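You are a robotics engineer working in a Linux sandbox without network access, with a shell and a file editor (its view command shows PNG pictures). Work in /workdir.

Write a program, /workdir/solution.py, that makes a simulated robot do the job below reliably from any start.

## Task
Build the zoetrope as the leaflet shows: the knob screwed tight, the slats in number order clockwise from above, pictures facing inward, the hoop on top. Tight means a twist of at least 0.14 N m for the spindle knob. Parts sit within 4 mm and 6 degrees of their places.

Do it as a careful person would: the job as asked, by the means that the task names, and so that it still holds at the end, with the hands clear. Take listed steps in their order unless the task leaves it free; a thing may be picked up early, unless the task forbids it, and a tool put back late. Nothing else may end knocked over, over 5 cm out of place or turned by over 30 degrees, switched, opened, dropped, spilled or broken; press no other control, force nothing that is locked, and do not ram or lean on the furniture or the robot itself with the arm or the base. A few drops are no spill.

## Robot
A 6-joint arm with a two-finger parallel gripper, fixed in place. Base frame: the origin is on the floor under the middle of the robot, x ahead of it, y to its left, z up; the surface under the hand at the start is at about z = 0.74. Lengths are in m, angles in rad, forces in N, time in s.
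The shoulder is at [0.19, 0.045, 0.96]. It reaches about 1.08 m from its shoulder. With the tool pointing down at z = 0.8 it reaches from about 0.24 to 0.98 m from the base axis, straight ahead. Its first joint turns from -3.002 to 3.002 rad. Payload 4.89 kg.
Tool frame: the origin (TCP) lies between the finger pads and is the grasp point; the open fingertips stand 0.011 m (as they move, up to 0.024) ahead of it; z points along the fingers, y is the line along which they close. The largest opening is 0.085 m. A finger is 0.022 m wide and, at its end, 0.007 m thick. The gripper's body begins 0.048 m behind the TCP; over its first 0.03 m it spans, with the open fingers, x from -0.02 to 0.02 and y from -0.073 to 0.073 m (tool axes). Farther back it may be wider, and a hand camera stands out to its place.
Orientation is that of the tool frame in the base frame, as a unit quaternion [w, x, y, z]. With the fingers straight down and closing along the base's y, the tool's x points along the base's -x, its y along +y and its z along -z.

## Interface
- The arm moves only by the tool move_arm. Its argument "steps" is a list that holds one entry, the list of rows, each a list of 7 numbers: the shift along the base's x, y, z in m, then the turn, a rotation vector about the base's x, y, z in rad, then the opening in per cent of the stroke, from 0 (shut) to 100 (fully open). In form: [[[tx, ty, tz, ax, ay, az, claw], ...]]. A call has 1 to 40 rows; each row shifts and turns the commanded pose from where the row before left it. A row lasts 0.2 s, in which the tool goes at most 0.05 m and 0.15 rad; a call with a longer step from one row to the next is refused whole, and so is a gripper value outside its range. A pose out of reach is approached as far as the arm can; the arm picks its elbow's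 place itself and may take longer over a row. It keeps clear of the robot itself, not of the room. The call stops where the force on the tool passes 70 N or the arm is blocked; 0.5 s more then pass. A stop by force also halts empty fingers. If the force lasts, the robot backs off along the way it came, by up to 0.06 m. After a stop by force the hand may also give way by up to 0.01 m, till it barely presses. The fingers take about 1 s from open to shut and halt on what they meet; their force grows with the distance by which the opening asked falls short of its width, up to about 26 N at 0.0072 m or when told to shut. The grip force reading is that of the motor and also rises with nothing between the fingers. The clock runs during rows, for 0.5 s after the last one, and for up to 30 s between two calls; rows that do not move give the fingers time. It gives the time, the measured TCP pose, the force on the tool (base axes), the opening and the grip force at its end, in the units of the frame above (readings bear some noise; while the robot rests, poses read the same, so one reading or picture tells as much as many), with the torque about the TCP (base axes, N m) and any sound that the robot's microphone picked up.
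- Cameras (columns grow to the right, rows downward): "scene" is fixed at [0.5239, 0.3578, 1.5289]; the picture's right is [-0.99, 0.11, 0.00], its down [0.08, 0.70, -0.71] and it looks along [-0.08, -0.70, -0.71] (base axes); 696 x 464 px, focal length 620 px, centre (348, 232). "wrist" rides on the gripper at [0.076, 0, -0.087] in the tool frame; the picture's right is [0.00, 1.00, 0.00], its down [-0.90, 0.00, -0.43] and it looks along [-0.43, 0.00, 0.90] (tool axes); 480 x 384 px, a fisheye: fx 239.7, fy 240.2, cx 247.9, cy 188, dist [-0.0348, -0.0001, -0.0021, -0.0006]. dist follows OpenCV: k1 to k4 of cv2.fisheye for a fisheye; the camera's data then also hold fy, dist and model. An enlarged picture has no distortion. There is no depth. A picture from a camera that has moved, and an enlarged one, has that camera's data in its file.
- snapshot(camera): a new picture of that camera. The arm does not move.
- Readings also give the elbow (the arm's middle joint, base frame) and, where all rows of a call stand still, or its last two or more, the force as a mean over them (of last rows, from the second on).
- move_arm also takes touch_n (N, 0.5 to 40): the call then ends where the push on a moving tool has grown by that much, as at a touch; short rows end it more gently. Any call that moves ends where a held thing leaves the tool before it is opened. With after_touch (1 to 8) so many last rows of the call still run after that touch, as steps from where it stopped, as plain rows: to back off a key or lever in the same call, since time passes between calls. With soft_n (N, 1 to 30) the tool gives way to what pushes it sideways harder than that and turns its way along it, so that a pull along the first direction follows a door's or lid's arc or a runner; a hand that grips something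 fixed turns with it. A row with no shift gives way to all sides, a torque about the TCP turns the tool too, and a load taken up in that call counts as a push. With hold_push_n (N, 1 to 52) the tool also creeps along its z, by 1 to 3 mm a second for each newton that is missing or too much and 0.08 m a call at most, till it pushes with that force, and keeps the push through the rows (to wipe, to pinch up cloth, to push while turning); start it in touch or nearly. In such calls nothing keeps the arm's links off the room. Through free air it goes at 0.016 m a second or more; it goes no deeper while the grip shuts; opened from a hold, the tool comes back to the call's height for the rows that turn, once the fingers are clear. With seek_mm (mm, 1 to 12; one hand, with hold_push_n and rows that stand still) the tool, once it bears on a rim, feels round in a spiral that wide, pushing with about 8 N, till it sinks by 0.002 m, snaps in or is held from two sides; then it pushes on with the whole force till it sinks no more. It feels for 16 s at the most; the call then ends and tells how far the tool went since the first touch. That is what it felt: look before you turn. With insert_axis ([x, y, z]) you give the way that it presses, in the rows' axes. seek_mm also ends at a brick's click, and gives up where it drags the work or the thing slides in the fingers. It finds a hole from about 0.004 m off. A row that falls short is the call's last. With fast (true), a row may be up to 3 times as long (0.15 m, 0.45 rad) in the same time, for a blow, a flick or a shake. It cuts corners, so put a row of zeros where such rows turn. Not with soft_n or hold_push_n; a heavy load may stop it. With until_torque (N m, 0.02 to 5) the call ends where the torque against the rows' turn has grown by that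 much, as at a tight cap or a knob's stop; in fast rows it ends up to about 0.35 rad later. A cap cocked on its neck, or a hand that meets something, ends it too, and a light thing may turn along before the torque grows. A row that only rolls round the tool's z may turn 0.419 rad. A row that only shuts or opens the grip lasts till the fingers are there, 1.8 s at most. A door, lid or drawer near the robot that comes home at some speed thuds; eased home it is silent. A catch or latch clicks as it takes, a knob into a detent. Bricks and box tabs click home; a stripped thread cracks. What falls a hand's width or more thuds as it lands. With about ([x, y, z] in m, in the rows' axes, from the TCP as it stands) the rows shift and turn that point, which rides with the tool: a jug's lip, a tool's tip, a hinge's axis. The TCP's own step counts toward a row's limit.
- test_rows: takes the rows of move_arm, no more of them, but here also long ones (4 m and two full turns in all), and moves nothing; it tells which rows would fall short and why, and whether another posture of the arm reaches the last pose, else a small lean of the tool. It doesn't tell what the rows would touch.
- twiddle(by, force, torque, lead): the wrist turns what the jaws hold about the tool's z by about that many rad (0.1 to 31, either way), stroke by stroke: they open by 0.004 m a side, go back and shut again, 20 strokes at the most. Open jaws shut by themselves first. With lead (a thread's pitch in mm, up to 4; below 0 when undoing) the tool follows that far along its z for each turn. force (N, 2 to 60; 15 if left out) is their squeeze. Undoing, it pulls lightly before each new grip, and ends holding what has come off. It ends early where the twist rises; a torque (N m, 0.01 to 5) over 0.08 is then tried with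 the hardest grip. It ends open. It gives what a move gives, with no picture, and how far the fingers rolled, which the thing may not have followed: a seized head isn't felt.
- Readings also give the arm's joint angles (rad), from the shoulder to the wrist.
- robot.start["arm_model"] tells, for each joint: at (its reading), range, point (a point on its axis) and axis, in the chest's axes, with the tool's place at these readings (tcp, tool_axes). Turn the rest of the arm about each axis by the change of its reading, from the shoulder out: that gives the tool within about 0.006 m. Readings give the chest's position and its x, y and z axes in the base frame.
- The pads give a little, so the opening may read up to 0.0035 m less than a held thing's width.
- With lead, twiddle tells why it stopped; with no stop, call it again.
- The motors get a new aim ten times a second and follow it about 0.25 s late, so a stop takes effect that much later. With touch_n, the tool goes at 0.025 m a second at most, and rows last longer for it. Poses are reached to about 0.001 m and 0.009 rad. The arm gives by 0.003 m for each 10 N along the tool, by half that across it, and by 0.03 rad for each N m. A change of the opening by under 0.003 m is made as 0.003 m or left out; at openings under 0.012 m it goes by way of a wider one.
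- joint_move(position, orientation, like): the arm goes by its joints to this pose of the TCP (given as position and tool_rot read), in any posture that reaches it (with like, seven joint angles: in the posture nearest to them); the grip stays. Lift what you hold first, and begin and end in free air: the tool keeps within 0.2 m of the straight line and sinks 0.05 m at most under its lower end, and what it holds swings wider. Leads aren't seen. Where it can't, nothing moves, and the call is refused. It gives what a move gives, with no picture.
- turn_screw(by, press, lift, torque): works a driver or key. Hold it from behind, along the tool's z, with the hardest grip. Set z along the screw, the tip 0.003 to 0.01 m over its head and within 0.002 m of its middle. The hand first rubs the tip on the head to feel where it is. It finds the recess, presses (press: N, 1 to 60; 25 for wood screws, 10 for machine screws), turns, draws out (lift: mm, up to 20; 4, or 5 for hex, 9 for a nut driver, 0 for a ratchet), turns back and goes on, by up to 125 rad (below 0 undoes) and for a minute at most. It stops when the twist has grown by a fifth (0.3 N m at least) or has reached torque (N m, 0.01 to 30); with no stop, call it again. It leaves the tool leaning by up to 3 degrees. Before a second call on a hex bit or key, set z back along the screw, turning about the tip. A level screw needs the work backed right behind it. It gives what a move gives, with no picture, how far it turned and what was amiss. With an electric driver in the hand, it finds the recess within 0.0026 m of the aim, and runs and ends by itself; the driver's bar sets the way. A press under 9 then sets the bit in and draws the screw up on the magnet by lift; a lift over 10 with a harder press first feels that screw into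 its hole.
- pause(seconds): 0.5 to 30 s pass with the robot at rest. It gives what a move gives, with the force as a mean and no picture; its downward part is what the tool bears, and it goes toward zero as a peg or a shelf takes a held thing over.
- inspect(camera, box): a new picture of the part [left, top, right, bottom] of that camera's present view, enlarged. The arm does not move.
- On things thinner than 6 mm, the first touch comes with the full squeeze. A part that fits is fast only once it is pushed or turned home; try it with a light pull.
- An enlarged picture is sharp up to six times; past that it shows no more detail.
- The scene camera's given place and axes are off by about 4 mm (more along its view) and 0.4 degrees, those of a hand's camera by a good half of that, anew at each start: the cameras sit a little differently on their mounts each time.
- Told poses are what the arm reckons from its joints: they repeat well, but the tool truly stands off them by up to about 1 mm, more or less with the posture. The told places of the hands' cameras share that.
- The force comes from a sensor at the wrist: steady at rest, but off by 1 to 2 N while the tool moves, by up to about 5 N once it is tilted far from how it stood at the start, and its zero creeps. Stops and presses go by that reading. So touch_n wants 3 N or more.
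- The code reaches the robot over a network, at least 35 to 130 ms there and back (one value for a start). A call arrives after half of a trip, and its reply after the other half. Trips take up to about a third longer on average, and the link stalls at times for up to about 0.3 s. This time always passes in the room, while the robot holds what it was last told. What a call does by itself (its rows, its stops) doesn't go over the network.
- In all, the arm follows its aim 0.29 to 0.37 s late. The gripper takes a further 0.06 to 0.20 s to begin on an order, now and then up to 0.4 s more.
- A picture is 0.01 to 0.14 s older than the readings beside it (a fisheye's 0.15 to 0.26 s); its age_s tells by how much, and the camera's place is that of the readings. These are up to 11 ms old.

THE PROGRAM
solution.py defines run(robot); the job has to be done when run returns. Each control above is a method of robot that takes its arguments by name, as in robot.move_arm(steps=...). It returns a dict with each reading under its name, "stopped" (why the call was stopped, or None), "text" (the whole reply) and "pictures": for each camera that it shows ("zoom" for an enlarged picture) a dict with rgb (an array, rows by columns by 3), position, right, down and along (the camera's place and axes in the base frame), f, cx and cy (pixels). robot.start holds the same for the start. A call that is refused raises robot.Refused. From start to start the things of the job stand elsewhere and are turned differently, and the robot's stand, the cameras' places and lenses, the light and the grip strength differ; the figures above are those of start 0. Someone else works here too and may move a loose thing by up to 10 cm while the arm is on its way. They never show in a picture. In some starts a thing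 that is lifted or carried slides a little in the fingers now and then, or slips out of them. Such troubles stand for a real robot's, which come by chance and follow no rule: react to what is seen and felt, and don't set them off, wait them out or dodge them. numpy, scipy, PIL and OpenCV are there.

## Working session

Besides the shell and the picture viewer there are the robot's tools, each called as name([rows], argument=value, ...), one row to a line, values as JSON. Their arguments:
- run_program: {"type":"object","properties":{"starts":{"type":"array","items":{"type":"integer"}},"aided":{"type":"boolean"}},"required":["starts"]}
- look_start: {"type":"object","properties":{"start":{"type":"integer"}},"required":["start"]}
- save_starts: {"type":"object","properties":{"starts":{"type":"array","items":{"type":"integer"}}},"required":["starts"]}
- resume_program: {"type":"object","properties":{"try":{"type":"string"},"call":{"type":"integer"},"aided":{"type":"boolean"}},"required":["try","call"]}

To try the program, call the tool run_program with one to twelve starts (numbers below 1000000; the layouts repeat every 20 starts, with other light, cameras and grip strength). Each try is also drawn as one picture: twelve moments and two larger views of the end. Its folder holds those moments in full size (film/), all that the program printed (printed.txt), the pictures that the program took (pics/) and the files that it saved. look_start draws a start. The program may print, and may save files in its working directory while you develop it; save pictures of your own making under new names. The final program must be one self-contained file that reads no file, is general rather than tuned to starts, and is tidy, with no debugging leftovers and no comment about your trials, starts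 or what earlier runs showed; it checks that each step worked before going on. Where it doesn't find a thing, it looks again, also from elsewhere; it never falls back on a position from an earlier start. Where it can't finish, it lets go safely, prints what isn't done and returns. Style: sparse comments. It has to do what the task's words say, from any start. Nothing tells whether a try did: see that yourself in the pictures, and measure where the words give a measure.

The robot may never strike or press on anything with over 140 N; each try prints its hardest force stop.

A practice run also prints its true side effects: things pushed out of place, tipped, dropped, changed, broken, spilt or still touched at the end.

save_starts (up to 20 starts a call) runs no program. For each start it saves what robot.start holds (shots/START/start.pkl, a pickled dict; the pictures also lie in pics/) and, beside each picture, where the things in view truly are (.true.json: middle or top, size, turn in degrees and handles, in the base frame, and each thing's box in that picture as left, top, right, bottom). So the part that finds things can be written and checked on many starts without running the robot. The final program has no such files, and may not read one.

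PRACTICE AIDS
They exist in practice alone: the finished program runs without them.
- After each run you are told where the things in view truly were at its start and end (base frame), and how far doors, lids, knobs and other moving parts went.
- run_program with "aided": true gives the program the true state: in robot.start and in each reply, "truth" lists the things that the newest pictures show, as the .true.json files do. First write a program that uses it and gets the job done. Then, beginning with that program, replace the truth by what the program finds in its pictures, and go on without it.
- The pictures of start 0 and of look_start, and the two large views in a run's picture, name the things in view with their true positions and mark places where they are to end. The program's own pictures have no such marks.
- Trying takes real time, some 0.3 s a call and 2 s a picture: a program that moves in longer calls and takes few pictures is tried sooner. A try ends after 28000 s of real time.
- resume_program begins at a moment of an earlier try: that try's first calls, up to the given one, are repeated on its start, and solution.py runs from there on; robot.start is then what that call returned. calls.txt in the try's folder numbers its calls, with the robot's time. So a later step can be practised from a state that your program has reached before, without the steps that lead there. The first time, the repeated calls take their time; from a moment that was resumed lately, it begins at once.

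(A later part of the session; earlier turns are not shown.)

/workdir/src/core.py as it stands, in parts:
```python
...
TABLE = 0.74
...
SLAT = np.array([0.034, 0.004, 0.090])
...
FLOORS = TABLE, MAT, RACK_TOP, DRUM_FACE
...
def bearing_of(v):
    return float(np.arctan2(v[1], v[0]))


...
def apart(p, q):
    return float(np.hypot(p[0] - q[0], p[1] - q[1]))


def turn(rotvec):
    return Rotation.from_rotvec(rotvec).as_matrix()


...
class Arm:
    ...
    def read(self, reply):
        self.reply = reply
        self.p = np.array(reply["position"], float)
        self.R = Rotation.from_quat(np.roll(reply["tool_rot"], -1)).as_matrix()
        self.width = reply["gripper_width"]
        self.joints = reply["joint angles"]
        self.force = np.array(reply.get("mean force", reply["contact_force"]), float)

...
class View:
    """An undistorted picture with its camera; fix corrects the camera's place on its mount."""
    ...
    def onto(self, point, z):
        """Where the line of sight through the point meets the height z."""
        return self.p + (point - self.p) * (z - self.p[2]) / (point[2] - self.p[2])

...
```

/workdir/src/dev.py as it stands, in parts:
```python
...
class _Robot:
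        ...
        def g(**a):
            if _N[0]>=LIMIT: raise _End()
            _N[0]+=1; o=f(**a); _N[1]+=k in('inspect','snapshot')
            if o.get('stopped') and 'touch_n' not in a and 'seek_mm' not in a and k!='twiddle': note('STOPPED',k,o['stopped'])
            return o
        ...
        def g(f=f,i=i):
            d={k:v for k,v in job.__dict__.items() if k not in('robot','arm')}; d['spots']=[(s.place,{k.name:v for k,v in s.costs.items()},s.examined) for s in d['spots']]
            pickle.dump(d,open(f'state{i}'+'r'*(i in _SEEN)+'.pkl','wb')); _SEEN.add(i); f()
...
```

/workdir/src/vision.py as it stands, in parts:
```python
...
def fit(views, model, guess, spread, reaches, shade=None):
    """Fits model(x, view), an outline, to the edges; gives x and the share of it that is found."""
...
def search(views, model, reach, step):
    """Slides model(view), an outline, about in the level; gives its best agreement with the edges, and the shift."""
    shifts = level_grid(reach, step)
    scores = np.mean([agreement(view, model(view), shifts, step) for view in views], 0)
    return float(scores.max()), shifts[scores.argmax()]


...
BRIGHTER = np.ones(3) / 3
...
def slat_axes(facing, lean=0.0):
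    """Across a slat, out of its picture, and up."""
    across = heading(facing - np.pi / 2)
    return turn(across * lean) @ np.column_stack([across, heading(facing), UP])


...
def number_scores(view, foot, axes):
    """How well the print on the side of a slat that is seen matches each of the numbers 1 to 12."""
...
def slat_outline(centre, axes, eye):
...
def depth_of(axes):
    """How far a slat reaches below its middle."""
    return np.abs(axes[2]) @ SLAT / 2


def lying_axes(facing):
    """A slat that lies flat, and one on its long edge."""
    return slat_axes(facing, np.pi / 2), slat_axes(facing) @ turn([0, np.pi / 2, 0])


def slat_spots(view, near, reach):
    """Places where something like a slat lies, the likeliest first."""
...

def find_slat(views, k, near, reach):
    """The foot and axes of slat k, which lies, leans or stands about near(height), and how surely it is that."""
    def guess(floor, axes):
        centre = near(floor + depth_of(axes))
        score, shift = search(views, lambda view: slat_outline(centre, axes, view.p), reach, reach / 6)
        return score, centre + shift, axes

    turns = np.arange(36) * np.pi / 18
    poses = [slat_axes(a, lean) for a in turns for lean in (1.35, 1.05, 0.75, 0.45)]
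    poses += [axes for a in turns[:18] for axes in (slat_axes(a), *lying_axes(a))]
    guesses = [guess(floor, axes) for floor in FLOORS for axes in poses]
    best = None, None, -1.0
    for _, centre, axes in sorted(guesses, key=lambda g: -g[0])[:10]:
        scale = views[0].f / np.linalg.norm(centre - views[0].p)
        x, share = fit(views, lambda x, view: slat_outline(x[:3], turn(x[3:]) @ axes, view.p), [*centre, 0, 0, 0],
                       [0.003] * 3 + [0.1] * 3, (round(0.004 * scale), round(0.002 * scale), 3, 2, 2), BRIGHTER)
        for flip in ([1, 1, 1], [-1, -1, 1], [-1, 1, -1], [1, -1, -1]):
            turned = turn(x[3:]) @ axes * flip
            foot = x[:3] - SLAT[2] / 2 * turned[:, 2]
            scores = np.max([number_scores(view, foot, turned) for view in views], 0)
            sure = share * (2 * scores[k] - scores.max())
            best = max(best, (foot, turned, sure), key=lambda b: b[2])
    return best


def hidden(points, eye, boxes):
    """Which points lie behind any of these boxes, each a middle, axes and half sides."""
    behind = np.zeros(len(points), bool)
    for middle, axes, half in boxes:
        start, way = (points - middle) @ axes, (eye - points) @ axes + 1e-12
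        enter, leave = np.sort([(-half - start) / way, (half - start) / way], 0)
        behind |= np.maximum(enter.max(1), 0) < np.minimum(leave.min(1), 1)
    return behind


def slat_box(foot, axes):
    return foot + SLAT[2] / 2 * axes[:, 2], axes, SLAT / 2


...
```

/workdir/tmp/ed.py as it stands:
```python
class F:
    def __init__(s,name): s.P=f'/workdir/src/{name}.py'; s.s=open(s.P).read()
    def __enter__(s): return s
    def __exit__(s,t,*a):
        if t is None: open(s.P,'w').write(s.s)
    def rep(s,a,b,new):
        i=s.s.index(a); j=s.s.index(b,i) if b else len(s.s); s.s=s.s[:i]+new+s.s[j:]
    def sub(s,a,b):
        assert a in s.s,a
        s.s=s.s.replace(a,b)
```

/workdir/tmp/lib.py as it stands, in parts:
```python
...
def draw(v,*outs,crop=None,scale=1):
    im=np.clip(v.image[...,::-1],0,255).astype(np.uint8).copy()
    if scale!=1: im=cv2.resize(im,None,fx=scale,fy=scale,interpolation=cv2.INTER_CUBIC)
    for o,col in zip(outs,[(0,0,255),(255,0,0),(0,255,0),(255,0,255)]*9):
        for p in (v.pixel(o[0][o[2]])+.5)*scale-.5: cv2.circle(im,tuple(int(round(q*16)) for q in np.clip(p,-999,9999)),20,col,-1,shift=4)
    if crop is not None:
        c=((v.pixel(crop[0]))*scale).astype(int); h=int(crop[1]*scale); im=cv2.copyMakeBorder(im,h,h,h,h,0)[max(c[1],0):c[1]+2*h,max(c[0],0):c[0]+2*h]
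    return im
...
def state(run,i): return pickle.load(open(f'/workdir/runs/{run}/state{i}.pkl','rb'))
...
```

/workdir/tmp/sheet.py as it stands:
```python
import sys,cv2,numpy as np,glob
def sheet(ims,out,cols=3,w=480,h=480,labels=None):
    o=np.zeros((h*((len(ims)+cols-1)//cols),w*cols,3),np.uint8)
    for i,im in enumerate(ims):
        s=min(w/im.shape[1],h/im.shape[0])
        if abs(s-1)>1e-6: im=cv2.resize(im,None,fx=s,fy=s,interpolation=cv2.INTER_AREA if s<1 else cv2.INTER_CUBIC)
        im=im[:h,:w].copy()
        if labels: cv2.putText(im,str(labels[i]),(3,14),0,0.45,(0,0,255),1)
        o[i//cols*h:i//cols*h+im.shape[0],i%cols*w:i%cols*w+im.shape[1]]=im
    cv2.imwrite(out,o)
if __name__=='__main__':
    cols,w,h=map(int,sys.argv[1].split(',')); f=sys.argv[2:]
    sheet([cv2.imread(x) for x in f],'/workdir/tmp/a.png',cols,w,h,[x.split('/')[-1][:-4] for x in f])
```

View /workdir/tmp/a.png

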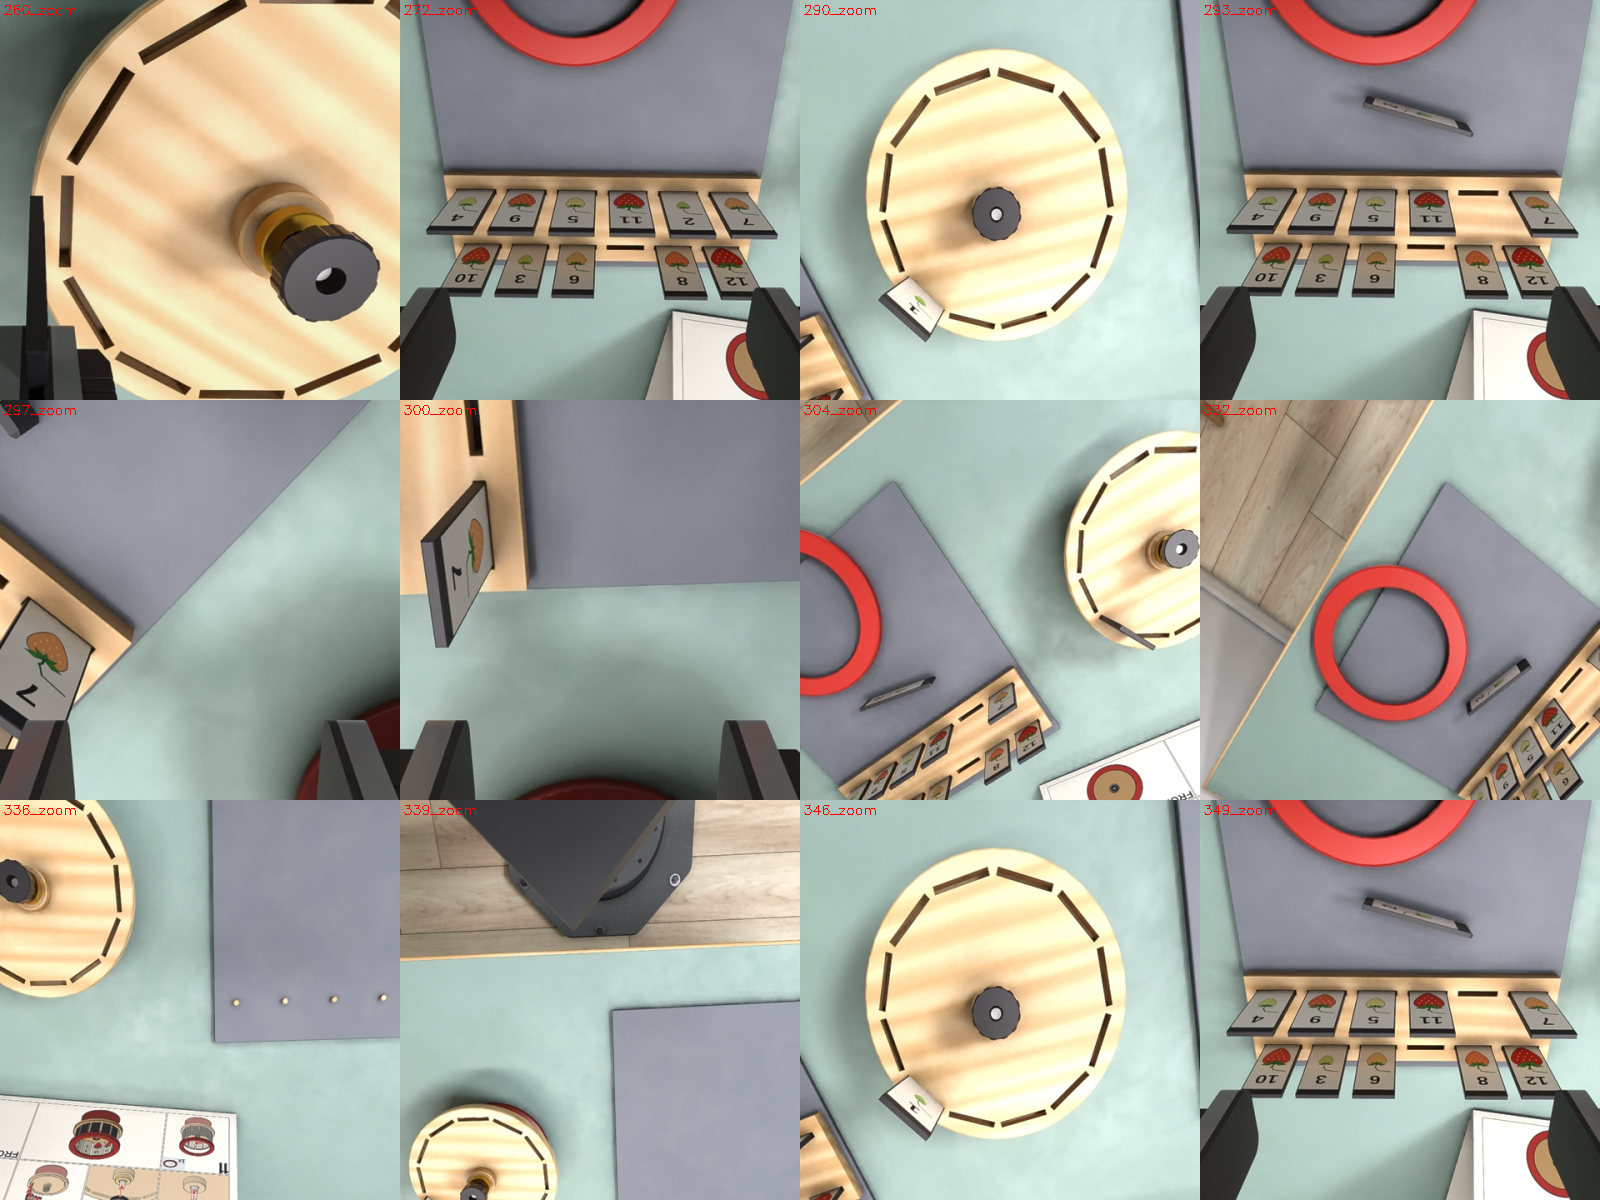

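```bash
cd /workdir; P=runs/058_start129/pics; python3 tmp/sheet.py 4,400,400 $P/359_zoom.png $P/363_zoom.png $P/366_zoom.png $P/369_zoom.png $P/372_zoom.png $P/392_zoom.png $P/395_zoom.png $P/408_zoom.png $P/411_zoom.png $P/414_zoom.png $P/417_zoom.png $P/435_zoom.png; cat tmp/t4.py; cat tmp/lib.py; sed -n 1,110p src/vision.py
```

```text
from lib import *
note=lambda *a:None
def load(n):
    f=f'../runs/054_start82/pics/{n}_zoom'; j=json.load(open(f+'.json')); j['rgb']=np.array(PIL.Image.open(f+'.png').convert('RGB')); return View(j)
true=np.array([0.28,-0.69,0.779]); last=np.array([.306,-.666,.8])
def show(r): return np.round((r[0]+.045*r[1][:,2]-true)*1e3,1),np.round(r[1][2],2),round(r[2],2)
vs=[load(548),load(551)]
for near,reach in ((last,.018),(last,.036),(last,.05),(true,.018)):
    t=time.time(); print(reach,*show(find_slat(vs,11,partial(at_height,near),reach)),round(time.time()-t,1))
    for v in vs: print('   single',*show(find_slat([v],11,partial(at_height,near),reach)))
for n in (545,548,551,554,558,561):
    v=load(n); s=slat_spots(v,last,0.22)[:14]; d=[round(apart(v.onto(p,.779),true),3) for p in s]; p=s[np.argmin(d)]
    print(n,np.argmin(d),min(d),*show(find_slat([v],11,partial(v.onto,p),0.012)))
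import sys,pickle,glob,time,json
sys.path.insert(0,'/workdir/tmp')
from sheet import sheet
import os
note=print
for f in ('core','vision','job'):
    if os.path.exists(f'/workdir/src/{f}.py'): exec(compile(open(f'/workdir/src/{f}.py').read(),f'/workdir/src/{f}.py','exec'))
np.set_printoptions(suppress=True,linewidth=170,precision=4)
def logs(pat='011'):
    for f in sorted(glob.glob(f'/workdir/runs/{pat}_start*/log.pkl')):
        yield int(f.split('start')[1].split('/')[0]),pickle.load(open(f,'rb'))
def draw(v,*outs,crop=None,scale=1):
    im=np.clip(v.image[...,::-1],0,255).astype(np.uint8).copy()
    if scale!=1: im=cv2.resize(im,None,fx=scale,fy=scale,interpolation=cv2.INTER_CUBIC)
    for o,col in zip(outs,[(0,0,255),(255,0,0),(0,255,0),(255,0,255)]*9):
        for p in (v.pixel(o[0][o[2]])+.5)*scale-.5: cv2.circle(im,tuple(int(round(q*16)) for q in np.clip(p,-999,9999)),20,col,-1,shift=4)
    if crop is not None:
        c=((v.pixel(crop[0]))*scale).astype(int); h=int(crop[1]*scale); im=cv2.copyMakeBorder(im,h,h,h,h,0)[max(c[1],0):c[1]+2*h,max(c[0],0):c[0]+2*h]
    return im
import PIL.Image
def pics(run):
    return sorted(glob.glob(f"/workdir/runs/{run}/pics/*.png"),key=lambda f:(int(os.path.basename(f).split("_")[0]),f))
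def pic(run,n):
    f=[f for f in pics(run) if not os.path.basename(f).startswith('000')][n-1]; j=json.load(open(f[:-4]+'.json')); j['rgb']=np.array(PIL.Image.open(f).convert('RGB')); return j
def state(run,i): return pickle.load(open(f'/workdir/runs/{run}/state{i}.pkl','rb'))
import re
def shot(run,n):
    """picture n as the program saw it, with tcp p and R"""
    j=pic(run,n); txt=open(f'/workdir/runs/{run}/notes.txt').read(); m=re.search(rf' p{n}\] pic (\[.*?\])',txt)
    if m: j['p']=np.array(eval(m.group(1))); j['R']=camera_axes(j)@CAMERA_AXES.T; j['position']=j['p']+j['R']@CAMERA_AT
    return j


# Outlines are (points, tangents, seen); seen from the camera, a shape lies left of its tangents.

def circle(centre, radius, axis=UP, n=48):
    outward = heading(np.arange(n) * 2 * np.pi / n) @ turn(swing(UP, axis)).T
    return centre + radius * outward, np.cross(axis, outward), np.ones(n, bool)


def line(a, b, n):
    return a + np.outer((np.arange(n) + 0.5) / n, b - a), np.tile(unit(b - a), (n, 1)), np.ones(n, bool)


def box(centre, long, short, n=7):
    """A rectangle from its half sides, less its corners."""
    sides = [line(centre + s * (-0.85 * long - short), centre + s * (0.85 * long - short), n) for s in (1, -1)]
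    ends = [line(centre + s * (long - 0.7 * short), centre + s * (long + 0.7 * short), 2) for s in (1, -1)]
    return join(*sides, *ends)


def join(*outlines):
    return tuple(np.concatenate(part) for part in zip(*outlines))


def where(outline, seen):
    return outline[0], outline[1], outline[2] & seen


def normals_in(view, points, tangents):
    at = view.pixel(points)
    along = unit(view.pixel(points + 1e-4 * tangents) - at)
    return at, along[..., ::-1] * [-1, 1]


def trace(view, outline, reach, shade):
    """The strongest edge across each point of an outline; shade is the change of colour outward."""
    at, normals = normals_in(view, *outline[:2])
    steps = np.arange(-reach - 1, reach + 1.01, 0.5)
    profile = view.sample(at[:, None] + normals[:, None] * steps[:, None])
    slope = profile[:, 2:] - profile[:, :-2]
    slope = np.linalg.norm(slope, axis=-1) / np.sqrt(3) if shade is None else slope @ shade
    peak, rows = np.argmax(slope[:, 1:-1], 1) + 1, np.arange(len(at))
    before, top, after = (slope[rows, peak + k] for k in (-1, 0, 1))
    offset = steps[peak + 1] + np.clip(0.25 * (before - after) / np.minimum(before - 2 * top + after, -1e-6), -0.5, 0.5)
    seen = outline[2] & view.inside(at, reach + 2)
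    return at + normals * offset[:, None], normals, seen, seen & (top > 2.5)


def fit(views, model, guess, spread, reaches, shade=None):
    """Fits model(x, view), an outline, to the edges; gives x and the share of it that is found."""
    guess = np.array(guess, float)
    x, stiffness = guess.copy(), (0.5 / np.asarray(spread, float)) ** 2
    for reach in reaches:
        traces = [trace(view, model(x, view), reach, shade) for view in views]
        seen, clear = (np.concatenate([t[k] for t in traces]) for k in (2, 3))

        def misses(y):
            outlines = [model(y, view)[0] for view in views]
            return np.concatenate([((v.pixel(o) - t[0]) * t[1]).sum(1) for v, o, t in zip(views, outlines, traces)])

        first = misses(x)
        slopes = np.stack([(misses(x + d) - first) / 1e-6 for d in 1e-6 * np.eye(len(x))], 1)
        miss = first
        for scale in np.geomspace(reach, max(0.5, reach / 5), 8):
            weighted = slopes.T * clear / (1 + (miss / scale) ** 2)
            step = -np.linalg.solve(weighted @ slopes + np.diag(stiffness), weighted @ first + stiffness * (x - guess))
            miss = first + slopes @ step
        x += step
    return x, float(np.sum(clear & (np.abs(miss) < 1)) / max(seen.sum(), 0.3 * len(seen)))


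def level_grid(reach, step):
    g = np.arange(-round(reach / step), round(reach / step) + 1) * step
    return np.stack(np.meshgrid(g, g, [0.0]), -1).reshape(-1, 3)


def agreement(view, outline, shifts, step):
    """How well the outline follows the picture's edges at each of these shifts."""
    points, tangents, seen = outline
    x, y = normals_in(view, points[seen], tangents[seen])[1].T
    blur = max(1, round(0.5 * step * view.f / np.linalg.norm(points.mean(0) - view.p)))
    pixels = view.pixel(points[seen] + shifts[:, None])
    along = (view.sample(pixels, view.grain(blur)) * np.column_stack([x * x - y * y, 2 * x * y])).sum(-1)
    return (along * view.inside(pixels)).mean(1)


def search(views, model, reach, step):
    """Slides model(view), an outline, about in the level; gives its best agreement with the edges, and the shift."""
    shifts = level_grid(reach, step)
    scores = np.mean([agreement(view, model(view), shifts, step) for view in views], 0)
    return float(scores.max()), shifts[scores.argmax()]


def tipped(x):
    return turn([x[0], x[1], 0.0])[:, 2]


def tilts(angle, n):
    return list(np.cos(angle) * UP + np.sin(angle) * heading(np.arange(n) * 2 * np.pi / n))


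def ring_outline(kind, centre, axis, eye):
    sight = unit(eye - centre)
    axis = axis if sight @ axis > 0 else -axis
    top, foot = centre + kind.upper * axis, centre + kind.lower * axis
    open_face = sight @ axis > 0.2
    face, hole, rim = circle(top, kind.face, axis, 40), circle(top, kind.hole, axis, 24), circle(foot, kind.radius, axis, 32)
    side = kind.radius * unit(np.cross(axis, sight))
    n = round(kind.height / 0.003)
    steep = np.linalg.norm(np.cross(axis, sight)) * kind.height > 0.005
```

View /workdir/tmp/a.png

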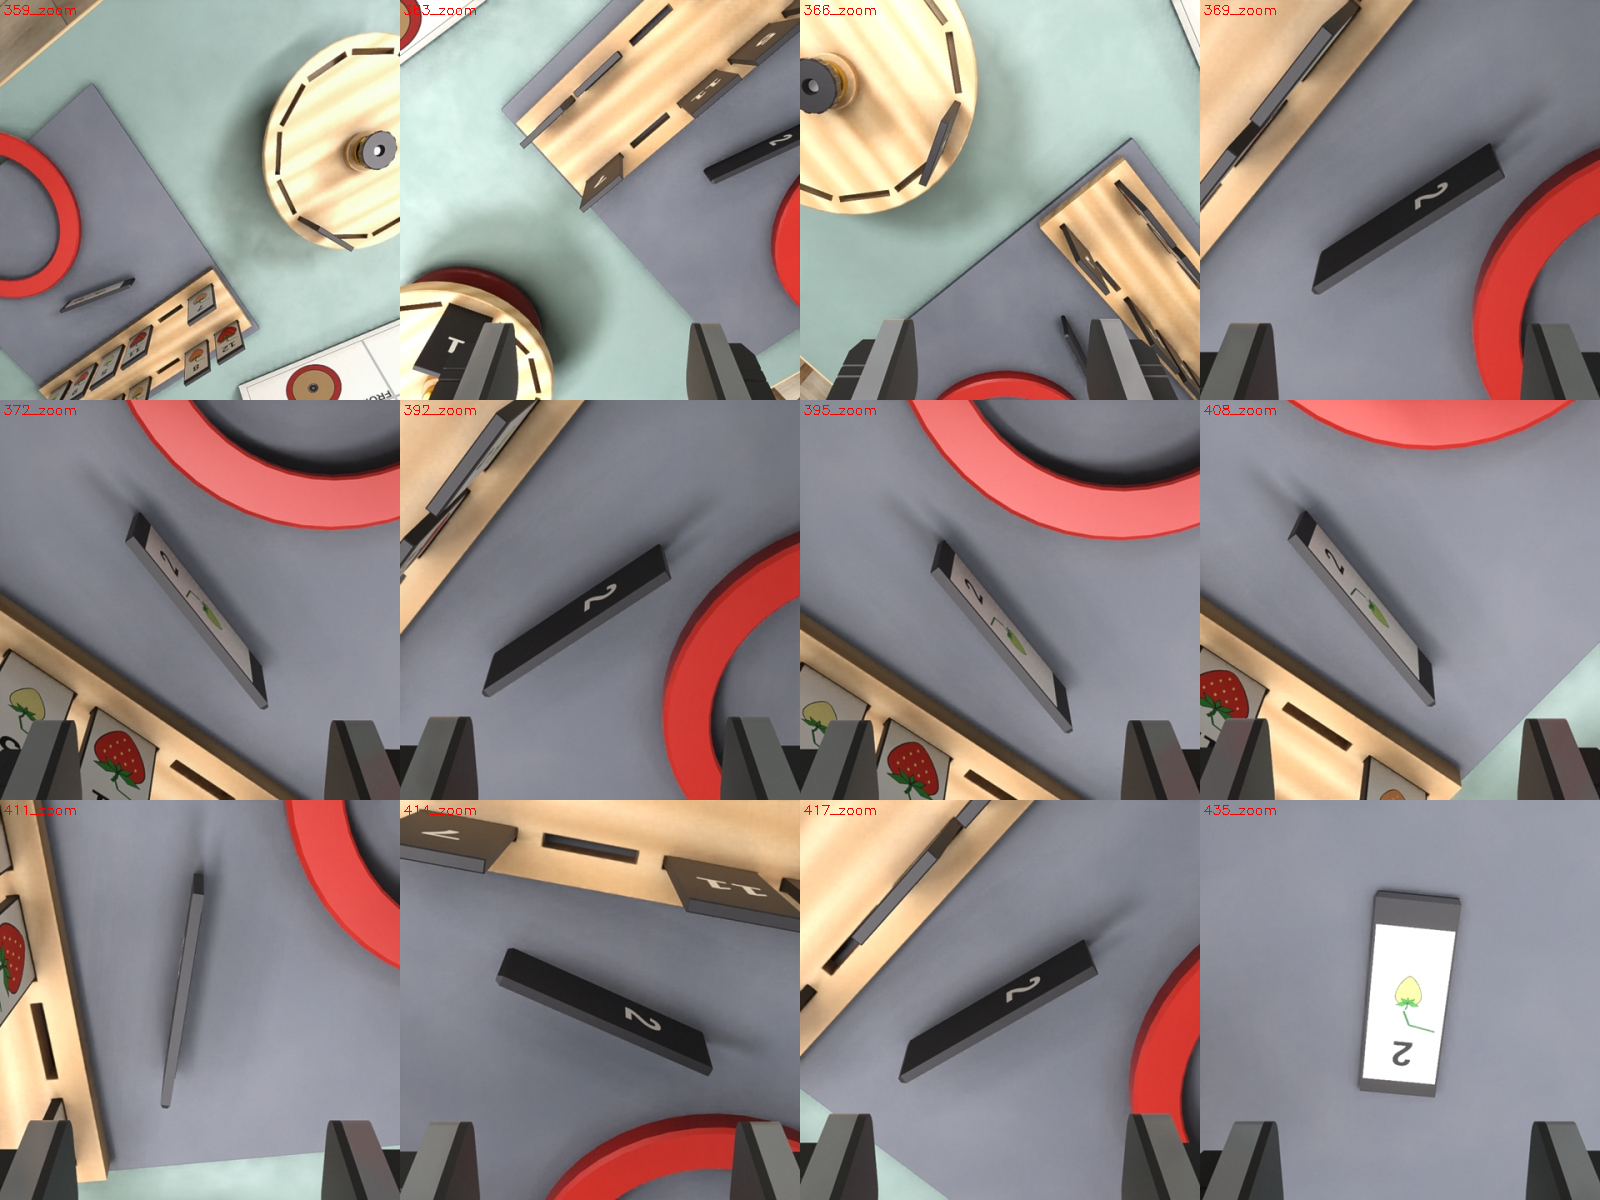

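```bash
cd /workdir; sed -n 300,448p src/vision.py
```

```text
            looks = np.array([size, np.median(self.lighter[own]), *(np.median(self.tone[own], 0) - self.table)[1:]])
            doubt = (max(0.0, 0.7 - score[i]) / 0.1) ** 2
            found.append((self.points[i], {kind: doubt + (((looks - usual) / spread) ** 2).sum() for kind, (usual, spread) in LOOKS.items()}))
        return found


# Radius, lightness and two tones against the table's: what is usual and by how much it varies.
LOOKS = {COLUMN: ([0.019, 0.0, 0.26, 0.24], [0.002, 0.5, 0.08, 0.08]),
         COLLAR: ([0.014, 0.0, 0.2, 0.4], [0.002, 0.5, 0.1, 0.18]),
         BEARING: ([0.014, 0.0, 0.12, -0.04], [0.002, 0.5, 0.06, 0.06]),
         KNOB: ([0.016, -0.7, 0.13, -0.06], [0.002, 0.2, 0.06, 0.06])}


def ground_tones(base_view, base, drum_view, drum):
    table = np.median(tones(base_view.sample(base_view.pixel(circle(base, 0.095)[0]))), 0)
    beside = tones(drum_view.sample(drum_view.pixel(np.vstack([circle(drum, r)[0] for r in (0.105, 0.125)]))))
    other = np.linalg.norm((beside - table)[:, 1:], axis=1) > 0.06
    return table, np.median(beside[other] if other.mean() > 0.15 else beside, 0)


def slat_axes(facing, lean=0.0):
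    """Across a slat, out of its picture, and up."""
    across = heading(facing - np.pi / 2)
    return turn(across * lean) @ np.column_stack([across, heading(facing), UP])


def face_outline(foot, axes):
    """The border of a slat's picture, and the line where the slat leaves the rack."""
    corners = [(-0.0158, 0.03), (-0.0158, 0.0824), (0.0158, 0.0824), (0.0158, 0.03), (-0.015, 0.009), (0.015, 0.009)]
    a, b, c, d, e, f = foot + np.array([[x, SLAT[1] / 2, z] for x, z in corners]) @ axes.T
    return join(line(a, b, 6), line(b, c, 6), line(c, d, 6), line(e, f, 4))


def rack_place(centre, facing, place):
    return centre + slat_axes(facing) @ [0.045 * (place % 6 - 2.5), 0.0275 - 0.055 * (place // 6), 0]


def rough_rack(plan):
    """How well a rack shows, its middle and the way that it faces, toward the robot."""
    field = plan.odd * (redness(plan.tone) < 0.3) * np.clip((plan.table[0] + 0.1 - plan.tone[..., 0]) / 0.3, 0.3, 1)
    field = cv2.resize(field.astype(np.float32), None, fx=1 / 3, fy=1 / 3, interpolation=cv2.INTER_AREA)
    g = np.arange(-32, 33) * 3 * plan.res
    grid, best = np.stack([*np.meshgrid(g, g), np.zeros((65, 65))], -1), (-1,)
    for facing in np.arange(48) * np.pi / 48:
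        x, y, _ = np.moveaxis(np.abs(grid @ slat_axes(facing)), -1, 0)
        inner, outer = (x < 0.135) & (y < 0.045), (x < 0.165) & (y < 0.085)
        rim = outer & ~inner
        score = cv2.filter2D(field, -1, inner / inner.sum() - rim / rim.sum(), borderType=cv2.BORDER_CONSTANT)
        row, column = np.unravel_index(score.argmax(), score.shape)
        if score.max() > best[0]:
            best = score.max(), plan.points[3 * row + 1, 3 * column + 1], facing
    score, centre, facing = best
    return score, at_height(centre, MAT), facing + np.pi * (heading(facing) @ centre > 0)


def rack_outline(centre, facing, places, leans):
    return join(*[face_outline(rack_place(centre, facing, i), slat_axes(facing, lean)) for i, lean in zip(places, leans)])


def search_rack(view, centre, facing, places):
    tried = [(*search([view], lambda _: rack_outline(centre, facing + d, places, [0] * 12), 0.033, 0.003), facing + d)
             for d in np.arange(-7, 8) * 0.025]
    _, shift, facing = max(tried, key=lambda t: t[0])
    return centre + shift, facing


def fit_rack(view, centre, facing, places):
    """The rack's middle and facing, and for each of these places the slat's foot, axes and share found."""
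    n = len(places)
    x, _ = fit([view], lambda x, _: rack_outline(at_height(x, MAT), x[2], places, x[3:]), [*centre[:2], facing] + [0] * n,
               [0.003, 0.003, 0.0005 * n] + [0.02] * n, (9, 6, 4, 3, 2), -BRIGHTER)
    centre, facing, slats = at_height(x, MAT), x[2], {}
    across = slat_axes(facing)[:, 0]
    for place, lean in zip(places, x[3:]):
        foot = rack_place(centre, facing, place)
        y, share = fit([view], lambda y, _: face_outline(foot + y[0] * across, slat_axes(facing, y[1])),
                       [0, lean], [0.001, 0.01], (3, 2), -BRIGHTER)
        slats[place] = foot + y[0] * across, slat_axes(facing, y[1]), share
    return centre, facing, slats


def fit_free_places(view, centre, facing, places, boxes):
    """The middle of the rack's top and its facing, from the slots that the boxes do not hide, and the share found."""
    def slots(x):
        long, short = (slat_axes(x[3])[:, :2] * RACK_SLOT / 2).T
        return join(*[box(rack_place(x[:3], x[3], place), long, short) for place in places])

    guess = np.array([*centre[:2], RACK_TOP, facing])
    points = slots(guess)[0]
    seen = ~hidden(points, view.p, boxes) & view.inside(view.pixel(points))
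    guess[:3] += search([view], lambda _: where(slots(guess), seen), 0.003, 0.0005)[1]
    x, share = fit([view], lambda x, _: where(slots(x), seen), guess, [0.002, 0.002, 0.0005, 0.005], (5, 3, 2), BRIGHTER)
    return x[:3], x[3], share * max(1, 0.3 * len(seen) / max(seen.sum(), 12))


def numeral(number):
    """A number as the slats show it, at 2 pixels a millimetre."""
    digits = []
    for digit in str(number):
        cells = np.array([[c == "#" for c in row.split()[int(digit)]] for row in DIGITS], np.float32)
        digits.append(cv2.resize(cells, (16, 24)))
    text = np.hstack([np.pad(d, ((3, 3), (1, 2))) for d in digits])
    margin = (46 - text.shape[1]) // 2
    return cv2.GaussianBlur(np.pad(text, ((0, 0), (margin, 46 - text.shape[1] - margin))), (0, 0), 1.6)


DIGITS = """
.####. ..##.. .####. .####. ...##. ###### .####. ###### .####. .####.
##..## ####.. ##..## ##..## ..###. ##.... ##..#. ....## ##..## ##..##
##..## ..##.. ....## ....## .#.##. ##.... ##.... ...##. ##..## ##..##
##..## ..##.. ...##. ..###. .#.##. #####. #####. ...##. .####. ##..##
##..## ..##.. ..##.. ...##. #..##. ....## ##..## ..##.. .####. .#####
##..## ..##.. .##... ....## ###### ....## ##..## ..##.. ##..## ....##
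##..## ..##.. ##.... ##..## ...##. ##..## ##..## .##... ##..## .#..##
.####. ###### ###### .####. ...##. .####. .####. .##... .####. .####.
""".strip().splitlines()


def number_scores(view, foot, axes):
    """How well the print on the side of a slat that is seen matches each of the numbers 1 to 12."""
    side = 1 if (view.p - foot) @ axes[:, 1] > 0 else -1
    size, height = (1.0, 0.0675) if side > 0 else (1.36, 0.0595)
    x, z = np.meshgrid(np.arange(27, -28, -1) * 0.0005 * size * side, height + np.arange(23, -23, -1) * 0.0005 * size)
    ink = -side * view.sample(view.pixel(foot + np.stack([x, np.full_like(x, side * SLAT[1] / 2), z], -1) @ axes.T)).mean(-1)
    ink, *numerals = [a - cv2.GaussianBlur(a, (0, 0), 4) for a in [ink] + [numeral(n) for n in range(1, 13)]]
    return np.array([cv2.matchTemplate(ink, n, cv2.TM_CCOEFF_NORMED).max() for n in numerals])


def slat_outline(centre, axes, eye):
    sight, lines = (eye - centre) @ axes, []
    normal = np.sign(sight[1]) * axes[:, 1]
    for i, j, n in ((0, 2, 12), (2, 0, 7)):
        for s in (1, -1):
            middle = centre + s * SLAT[i] / 2 * axes[:, i] + SLAT[1] / 2 * normal * np.sign(SLAT[i] / 2 - s * sight[i])
            along = 0.46 * SLAT[j] * np.cross(normal, s * axes[:, i])
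            lines.append(line(middle - along, middle + along, n))
    return join(*lines)


def depth_of(axes):
    """How far a slat reaches below its middle."""
    return np.abs(axes[2]) @ SLAT / 2


def lying_axes(facing):
    """A slat that lies flat, and one on its long edge."""
    return slat_axes(facing, np.pi / 2), slat_axes(facing) @ turn([0, np.pi / 2, 0])
```

```bash
cd /workdir/tmp; cat > t5.py <<'E'
from lib import *
note=lambda *a:None
fix=state('058_start129',9)['fix']
def load(n,run='058_start129'):
    f=f'../runs/{run}/pics/{n}_zoom'; j=json.load(open(f+'.json')); j['rgb']=np.array(PIL.Image.open(f+'.png').convert('RGB')); return View(j,fix)
def show(r): return np.round((r[0]+.045*r[1][:,2])*1e3,1),np.round(r[1][2],2),round(r[2],2)
ims=[]
for ns,near in (((369,372),(.04,-.68)),((392,395),(.033,-.683)),((408,411),(.07,-.65)),((414,417),(.065,-.66))):
    vs=[load(n) for n in ns]
    for reach in (.018,.042):
        t=time.time(); r=find_slat(vs,1,partial(at_height,near),reach); print(ns,reach,*show(r),round(time.time()-t,1))
    ims+=[draw(v,slat_outline(slat_box(*r[:2])[0],r[1],v.p)) for v in vs]
ims=[cv2.resize(i,(400,400)) for i in ims]
cv2.imwrite('a.png',np.vstack([np.hstack(ims[:4]),np.hstack(ims[4:])]))
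for n in (304,332,359,363):
    v=load(n); true=np.array([.04,-.68,.765]); s=slat_spots(v,np.array([.12,-.63,.75]),0.22)[:14]; d=[round(apart(v.onto(p,.765),true),3) for p in s]; p=s[np.argmin(d)]
    print(n,np.argmin(d),min(d),*show(find_slat([v],1,partial(v.onto,p),0.012)))
E
python3 t5.py
```

```text
(369, 372) 0.018 [  32.  -683.2  755.8] [ 0.99 -0.01  0.12] 0.41 1.8
(369, 372) 0.042 [  34.1 -686.3  766.2] [ 1.    0.01 -0.  ] 0.59 2.0
(392, 395) 0.018 [  41.  -679.2  761.9] [ 0.99  0.   -0.1 ] 0.44 1.8
(392, 395) 0.042 [  41.9 -675.4  753.8] [ 1.   -0.01 -0.03] 0.48 2.0
(408, 411) 0.018 [  66.  -660.6  751.2] [-0.99 -0.1  -0.01] 0.13 1.8
(408, 411) 0.042 [  59.9 -667.5  797.8] [ 0.22  0.03 -0.97] 0.12 2.1
(414, 417) 0.018 [  66.4 -660.9  763.8] [1.   0.   0.02] 0.83 1.8
(414, 417) 0.042 [  66.4 -660.9  763.8] [1.   0.   0.02] 0.83 2.0
304 1 0.004 [  30.5 -681.9  756.2] [-0.96  0.08  0.25] 0.1
332 0 0.01 [  31.8 -680.1  773.6] [ 0.97  0.2  -0.16] 0.25
359 1 0.004 [  34.8 -683.7  764.9] [-0.97  0.21  0.08] 0.09
363 2 0.009 [  31.5 -684.9  757.5] [ 1.   -0.01  0.01] 0.87
```

View /workdir/tmp/a.png

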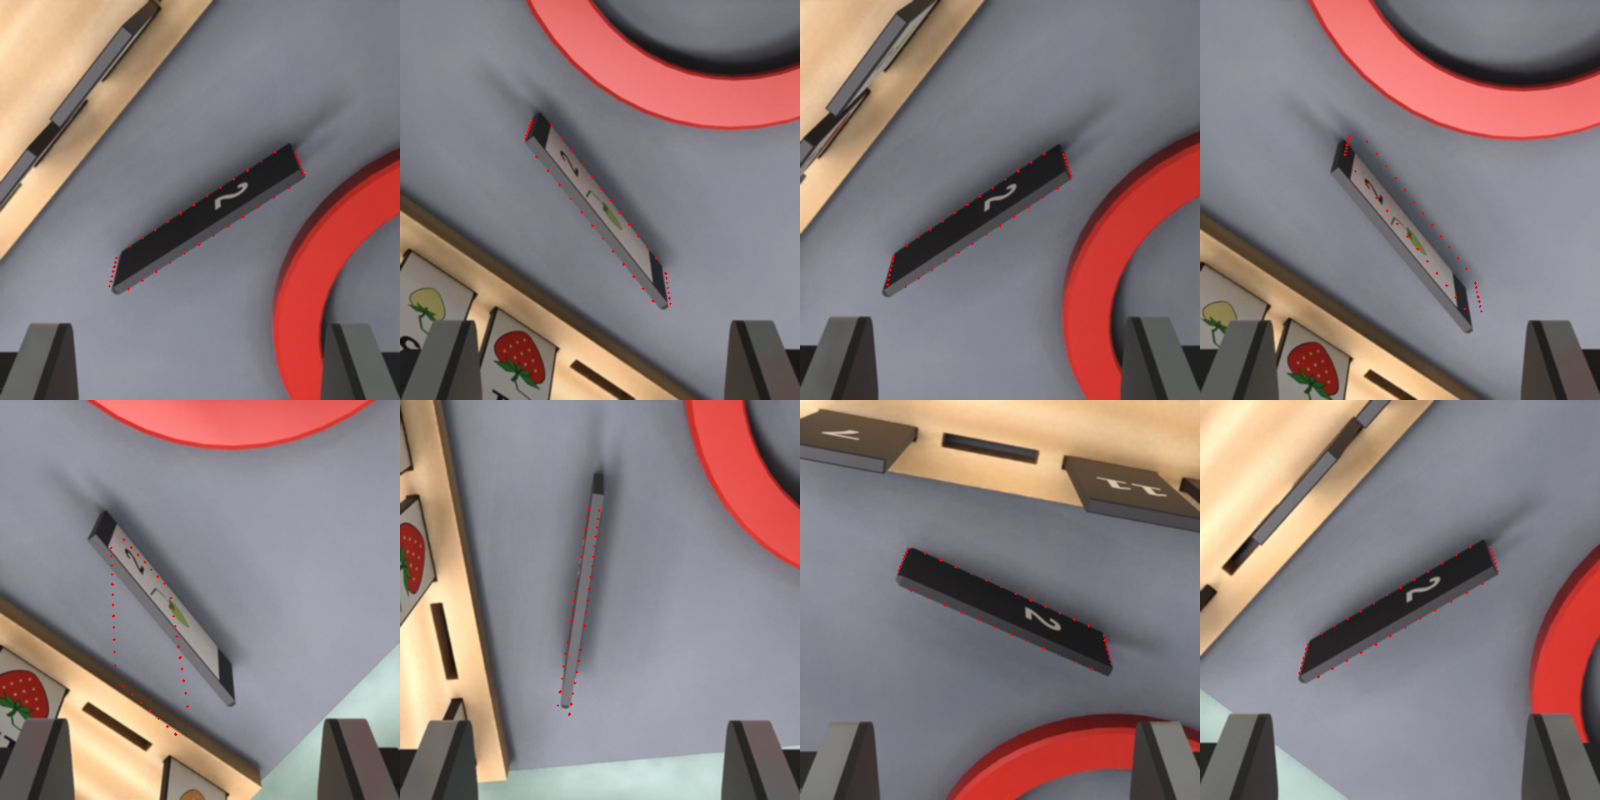

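```bash
cd /workdir/tmp; cp -r ../src src_bak10; cat > e.py <<'E'
from ed import F
with F('vision') as f:
    f.sub('''    """A slat that lies flat, and one on its long edge."""
    return slat_axes(facing, np.pi / 2), slat_axes(facing) @ turn([0, np.pi / 2, 0])''','''    """A slat that lies flat along this direction, and one on its long edge."""
    return slat_axes(way, np.pi / 2), slat_axes(way + np.pi / 2) @ turn([0, np.pi / 2, 0])''')
    f.sub('def lying_axes(facing):','def lying_axes(way):')
s=open('../src/vision.py').read()
a=s.index('def find_slat('); b=s.index('def hidden(')
s=s[:a]+'''def fit_loose_slat(views, k, centre, axes, give):
    """The foot and axes of slat k about this guess, which may be off by give in height, and how surely it is that."""
    scale = views[0].f / np.linalg.norm(centre - views[0].p)
    x, share = fit(views, lambda x, view: slat_outline(x[:3], turn(x[3:]) @ axes, view.p), [*centre, 0, 0, 0],
                   [0.003, 0.003, give, 33 * give, 33 * give, 0.1], (round((0.001 + give) * scale), round(0.002 * scale), 3, 2, 2), BRIGHTER)
    axes, found = turn(x[3:]) @ axes, []
    share *= np.interp(x[2] - depth_of(axes), [TABLE - 0.006, TABLE - 0.002], [0.5, 1])
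    for flip in ([1, 1, 1], [-1, -1, 1], [-1, 1, -1], [1, -1, -1]):
        foot = x[:3] - SLAT[2] / 2 * axes[:, 2] * flip[2]
        scores = np.max([number_scores(view, foot, axes * flip) for view in views], 0)
        found.append((foot, axes * flip, share * (2 * scores[k] - scores.max())))
    return max(found, key=lambda f: f[2])


def find_slat(views, k, near, reach):
    """The foot and axes of slat k, which lies, leans or stands about near(height), and how surely it is that."""
    def best_of(poses, near, reach, give, tries):
        guesses = []
        for floor, axes in product(FLOORS, poses):
            centre = near(floor + depth_of(axes))
            score, shift = search(views, lambda view: slat_outline(centre, axes, view.p), reach, reach / 6)
            guesses.append((score, centre + shift, axes))
        guesses.sort(key=lambda g: -g[0])
        return max((fit_loose_slat(views, k, centre, axes, give) for _, centre, axes in guesses[:tries]), key=lambda f: f[2])

    turns = np.arange(36) * np.pi / 18
    poses = [slat_axes(a, lean) for a in turns for lean in (1.35, 1.05, 0.75, 0.45)]
    poses += [axes for a in turns[:18] for axes in (slat_axes(a), *lying_axes(a))]
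    first = best_of(poses, near, reach, 0.003, 10)
    poses = [axes for d in np.arange(-2, 3) * 0.04 for axes in lying_axes(bearing_of(first[1][:, 2]) + d)]
    resting = best_of(poses, partial(views[0].onto, slat_box(*first[:2])[0]), 0.009, 0.0002, 6)
    return resting if resting[2] > 0.95 * first[2] else first


'''+s[b:]
open('../src/vision.py','w').write(s)
E
python3 e.py; python3 t5.py; python3 t4.py
```

```text
(369, 372) 0.018 [  34.1 -686.2  765.8] [ 1.    0.01 -0.  ] 0.58 2.3
(369, 372) 0.042 [  34.1 -686.2  765.8] [ 1.    0.01 -0.  ] 0.59 2.5
(392, 395) 0.018 [  42.6 -679.6  765.5] [ 1.    0.01 -0.  ] 0.61 2.3
(392, 395) 0.042 [  42.6 -679.7  765.5] [ 1.    0.01 -0.  ] 0.61 2.6
(408, 411) 0.018 [  97.5 -667.6  790.1] [0.33 0.41 0.85] 0.12 2.3
(408, 411) 0.042 [  67.  -661.5  765.4] [ 1.  0. -0.] 0.54 2.5
(414, 417) 0.018 [  66.4 -661.   763.8] [1.   0.   0.02] 0.83 2.3
(414, 417) 0.042 [  66.4 -660.9  763.8] [1.   0.   0.02] 0.83 2.4
304 1 0.004 [  31.9 -691.1  757. ] [1. 0. 0.] 0.3
332 0 0.01 [  32.7 -684.4  765. ] [ 1.    0.01 -0.  ] 0.36
359 1 0.004 [  32.2 -691.3  757. ] [1. 0. 0.] 0.28
363 2 0.009 [  31.4 -684.8  757. ] [ 1. -0.  0.] 0.87
0.018 [  5.9  23.4 -16.6] [ 0.03 -1.   -0.07] 0.1 2.2
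   single [24.4  3.9  5.7] [-0.25 -0.91 -0.34] 0.12
   single [13.2  9.4 13.9] [ 0.19 -0.08 -0.98] 0.14
0.036 [ 1.4 -3.   2.7] [ 1.   -0.02  0.  ] 0.36 2.4
   single [47.3  1.9 12.8] [0.25 0.34 0.91] 0.19
   single [-0.8 -1.5 31.9] [ 0.13  0.13 -0.98] 0.11
0.05 [ 1.3 -3.   2.7] [ 1.   -0.02  0.  ] 0.35 2.4
   single [ 31.2 -17.7   4.3] [-0.26  0.47  0.84] 0.14
   single [ -9.9 -13.1  -1. ] [-1.    0.01  0.  ] 0.29
0.018 [ 1.4 -3.1  2.7] [ 1.   -0.02 -0.  ] 0.33 2.0
   single [ 18.3 -13.3  22.6] [ 0.06 -0.38  0.92] 0.21
   single [ 3.4 -1.6 -1. ] [ 1.   -0.01  0.  ] 0.24
545 0 0.007 [ 2.8 -5.2 -4. ] [1.   0.03 0.03] 0.77
548 1 0.031 [ -9.2  37.5 -11.9] [ 0.06 -1.    0.02] 0.14
551 0 0.008 [ 1.6 -3.1 -1. ] [ 1.   -0.01  0.  ] 0.35
554 2 0.021 [ 20.4   8.6 -16.4] [-1.   -0.02  0.03] 0.22
558 1 0.007 [24.2 28.9 85.9] [0.1  0.09 0.99] 0.29
561 4 0.033 [-23.6 -38.2   2.5] [-0.11  0.47 -0.88] 0.28
```

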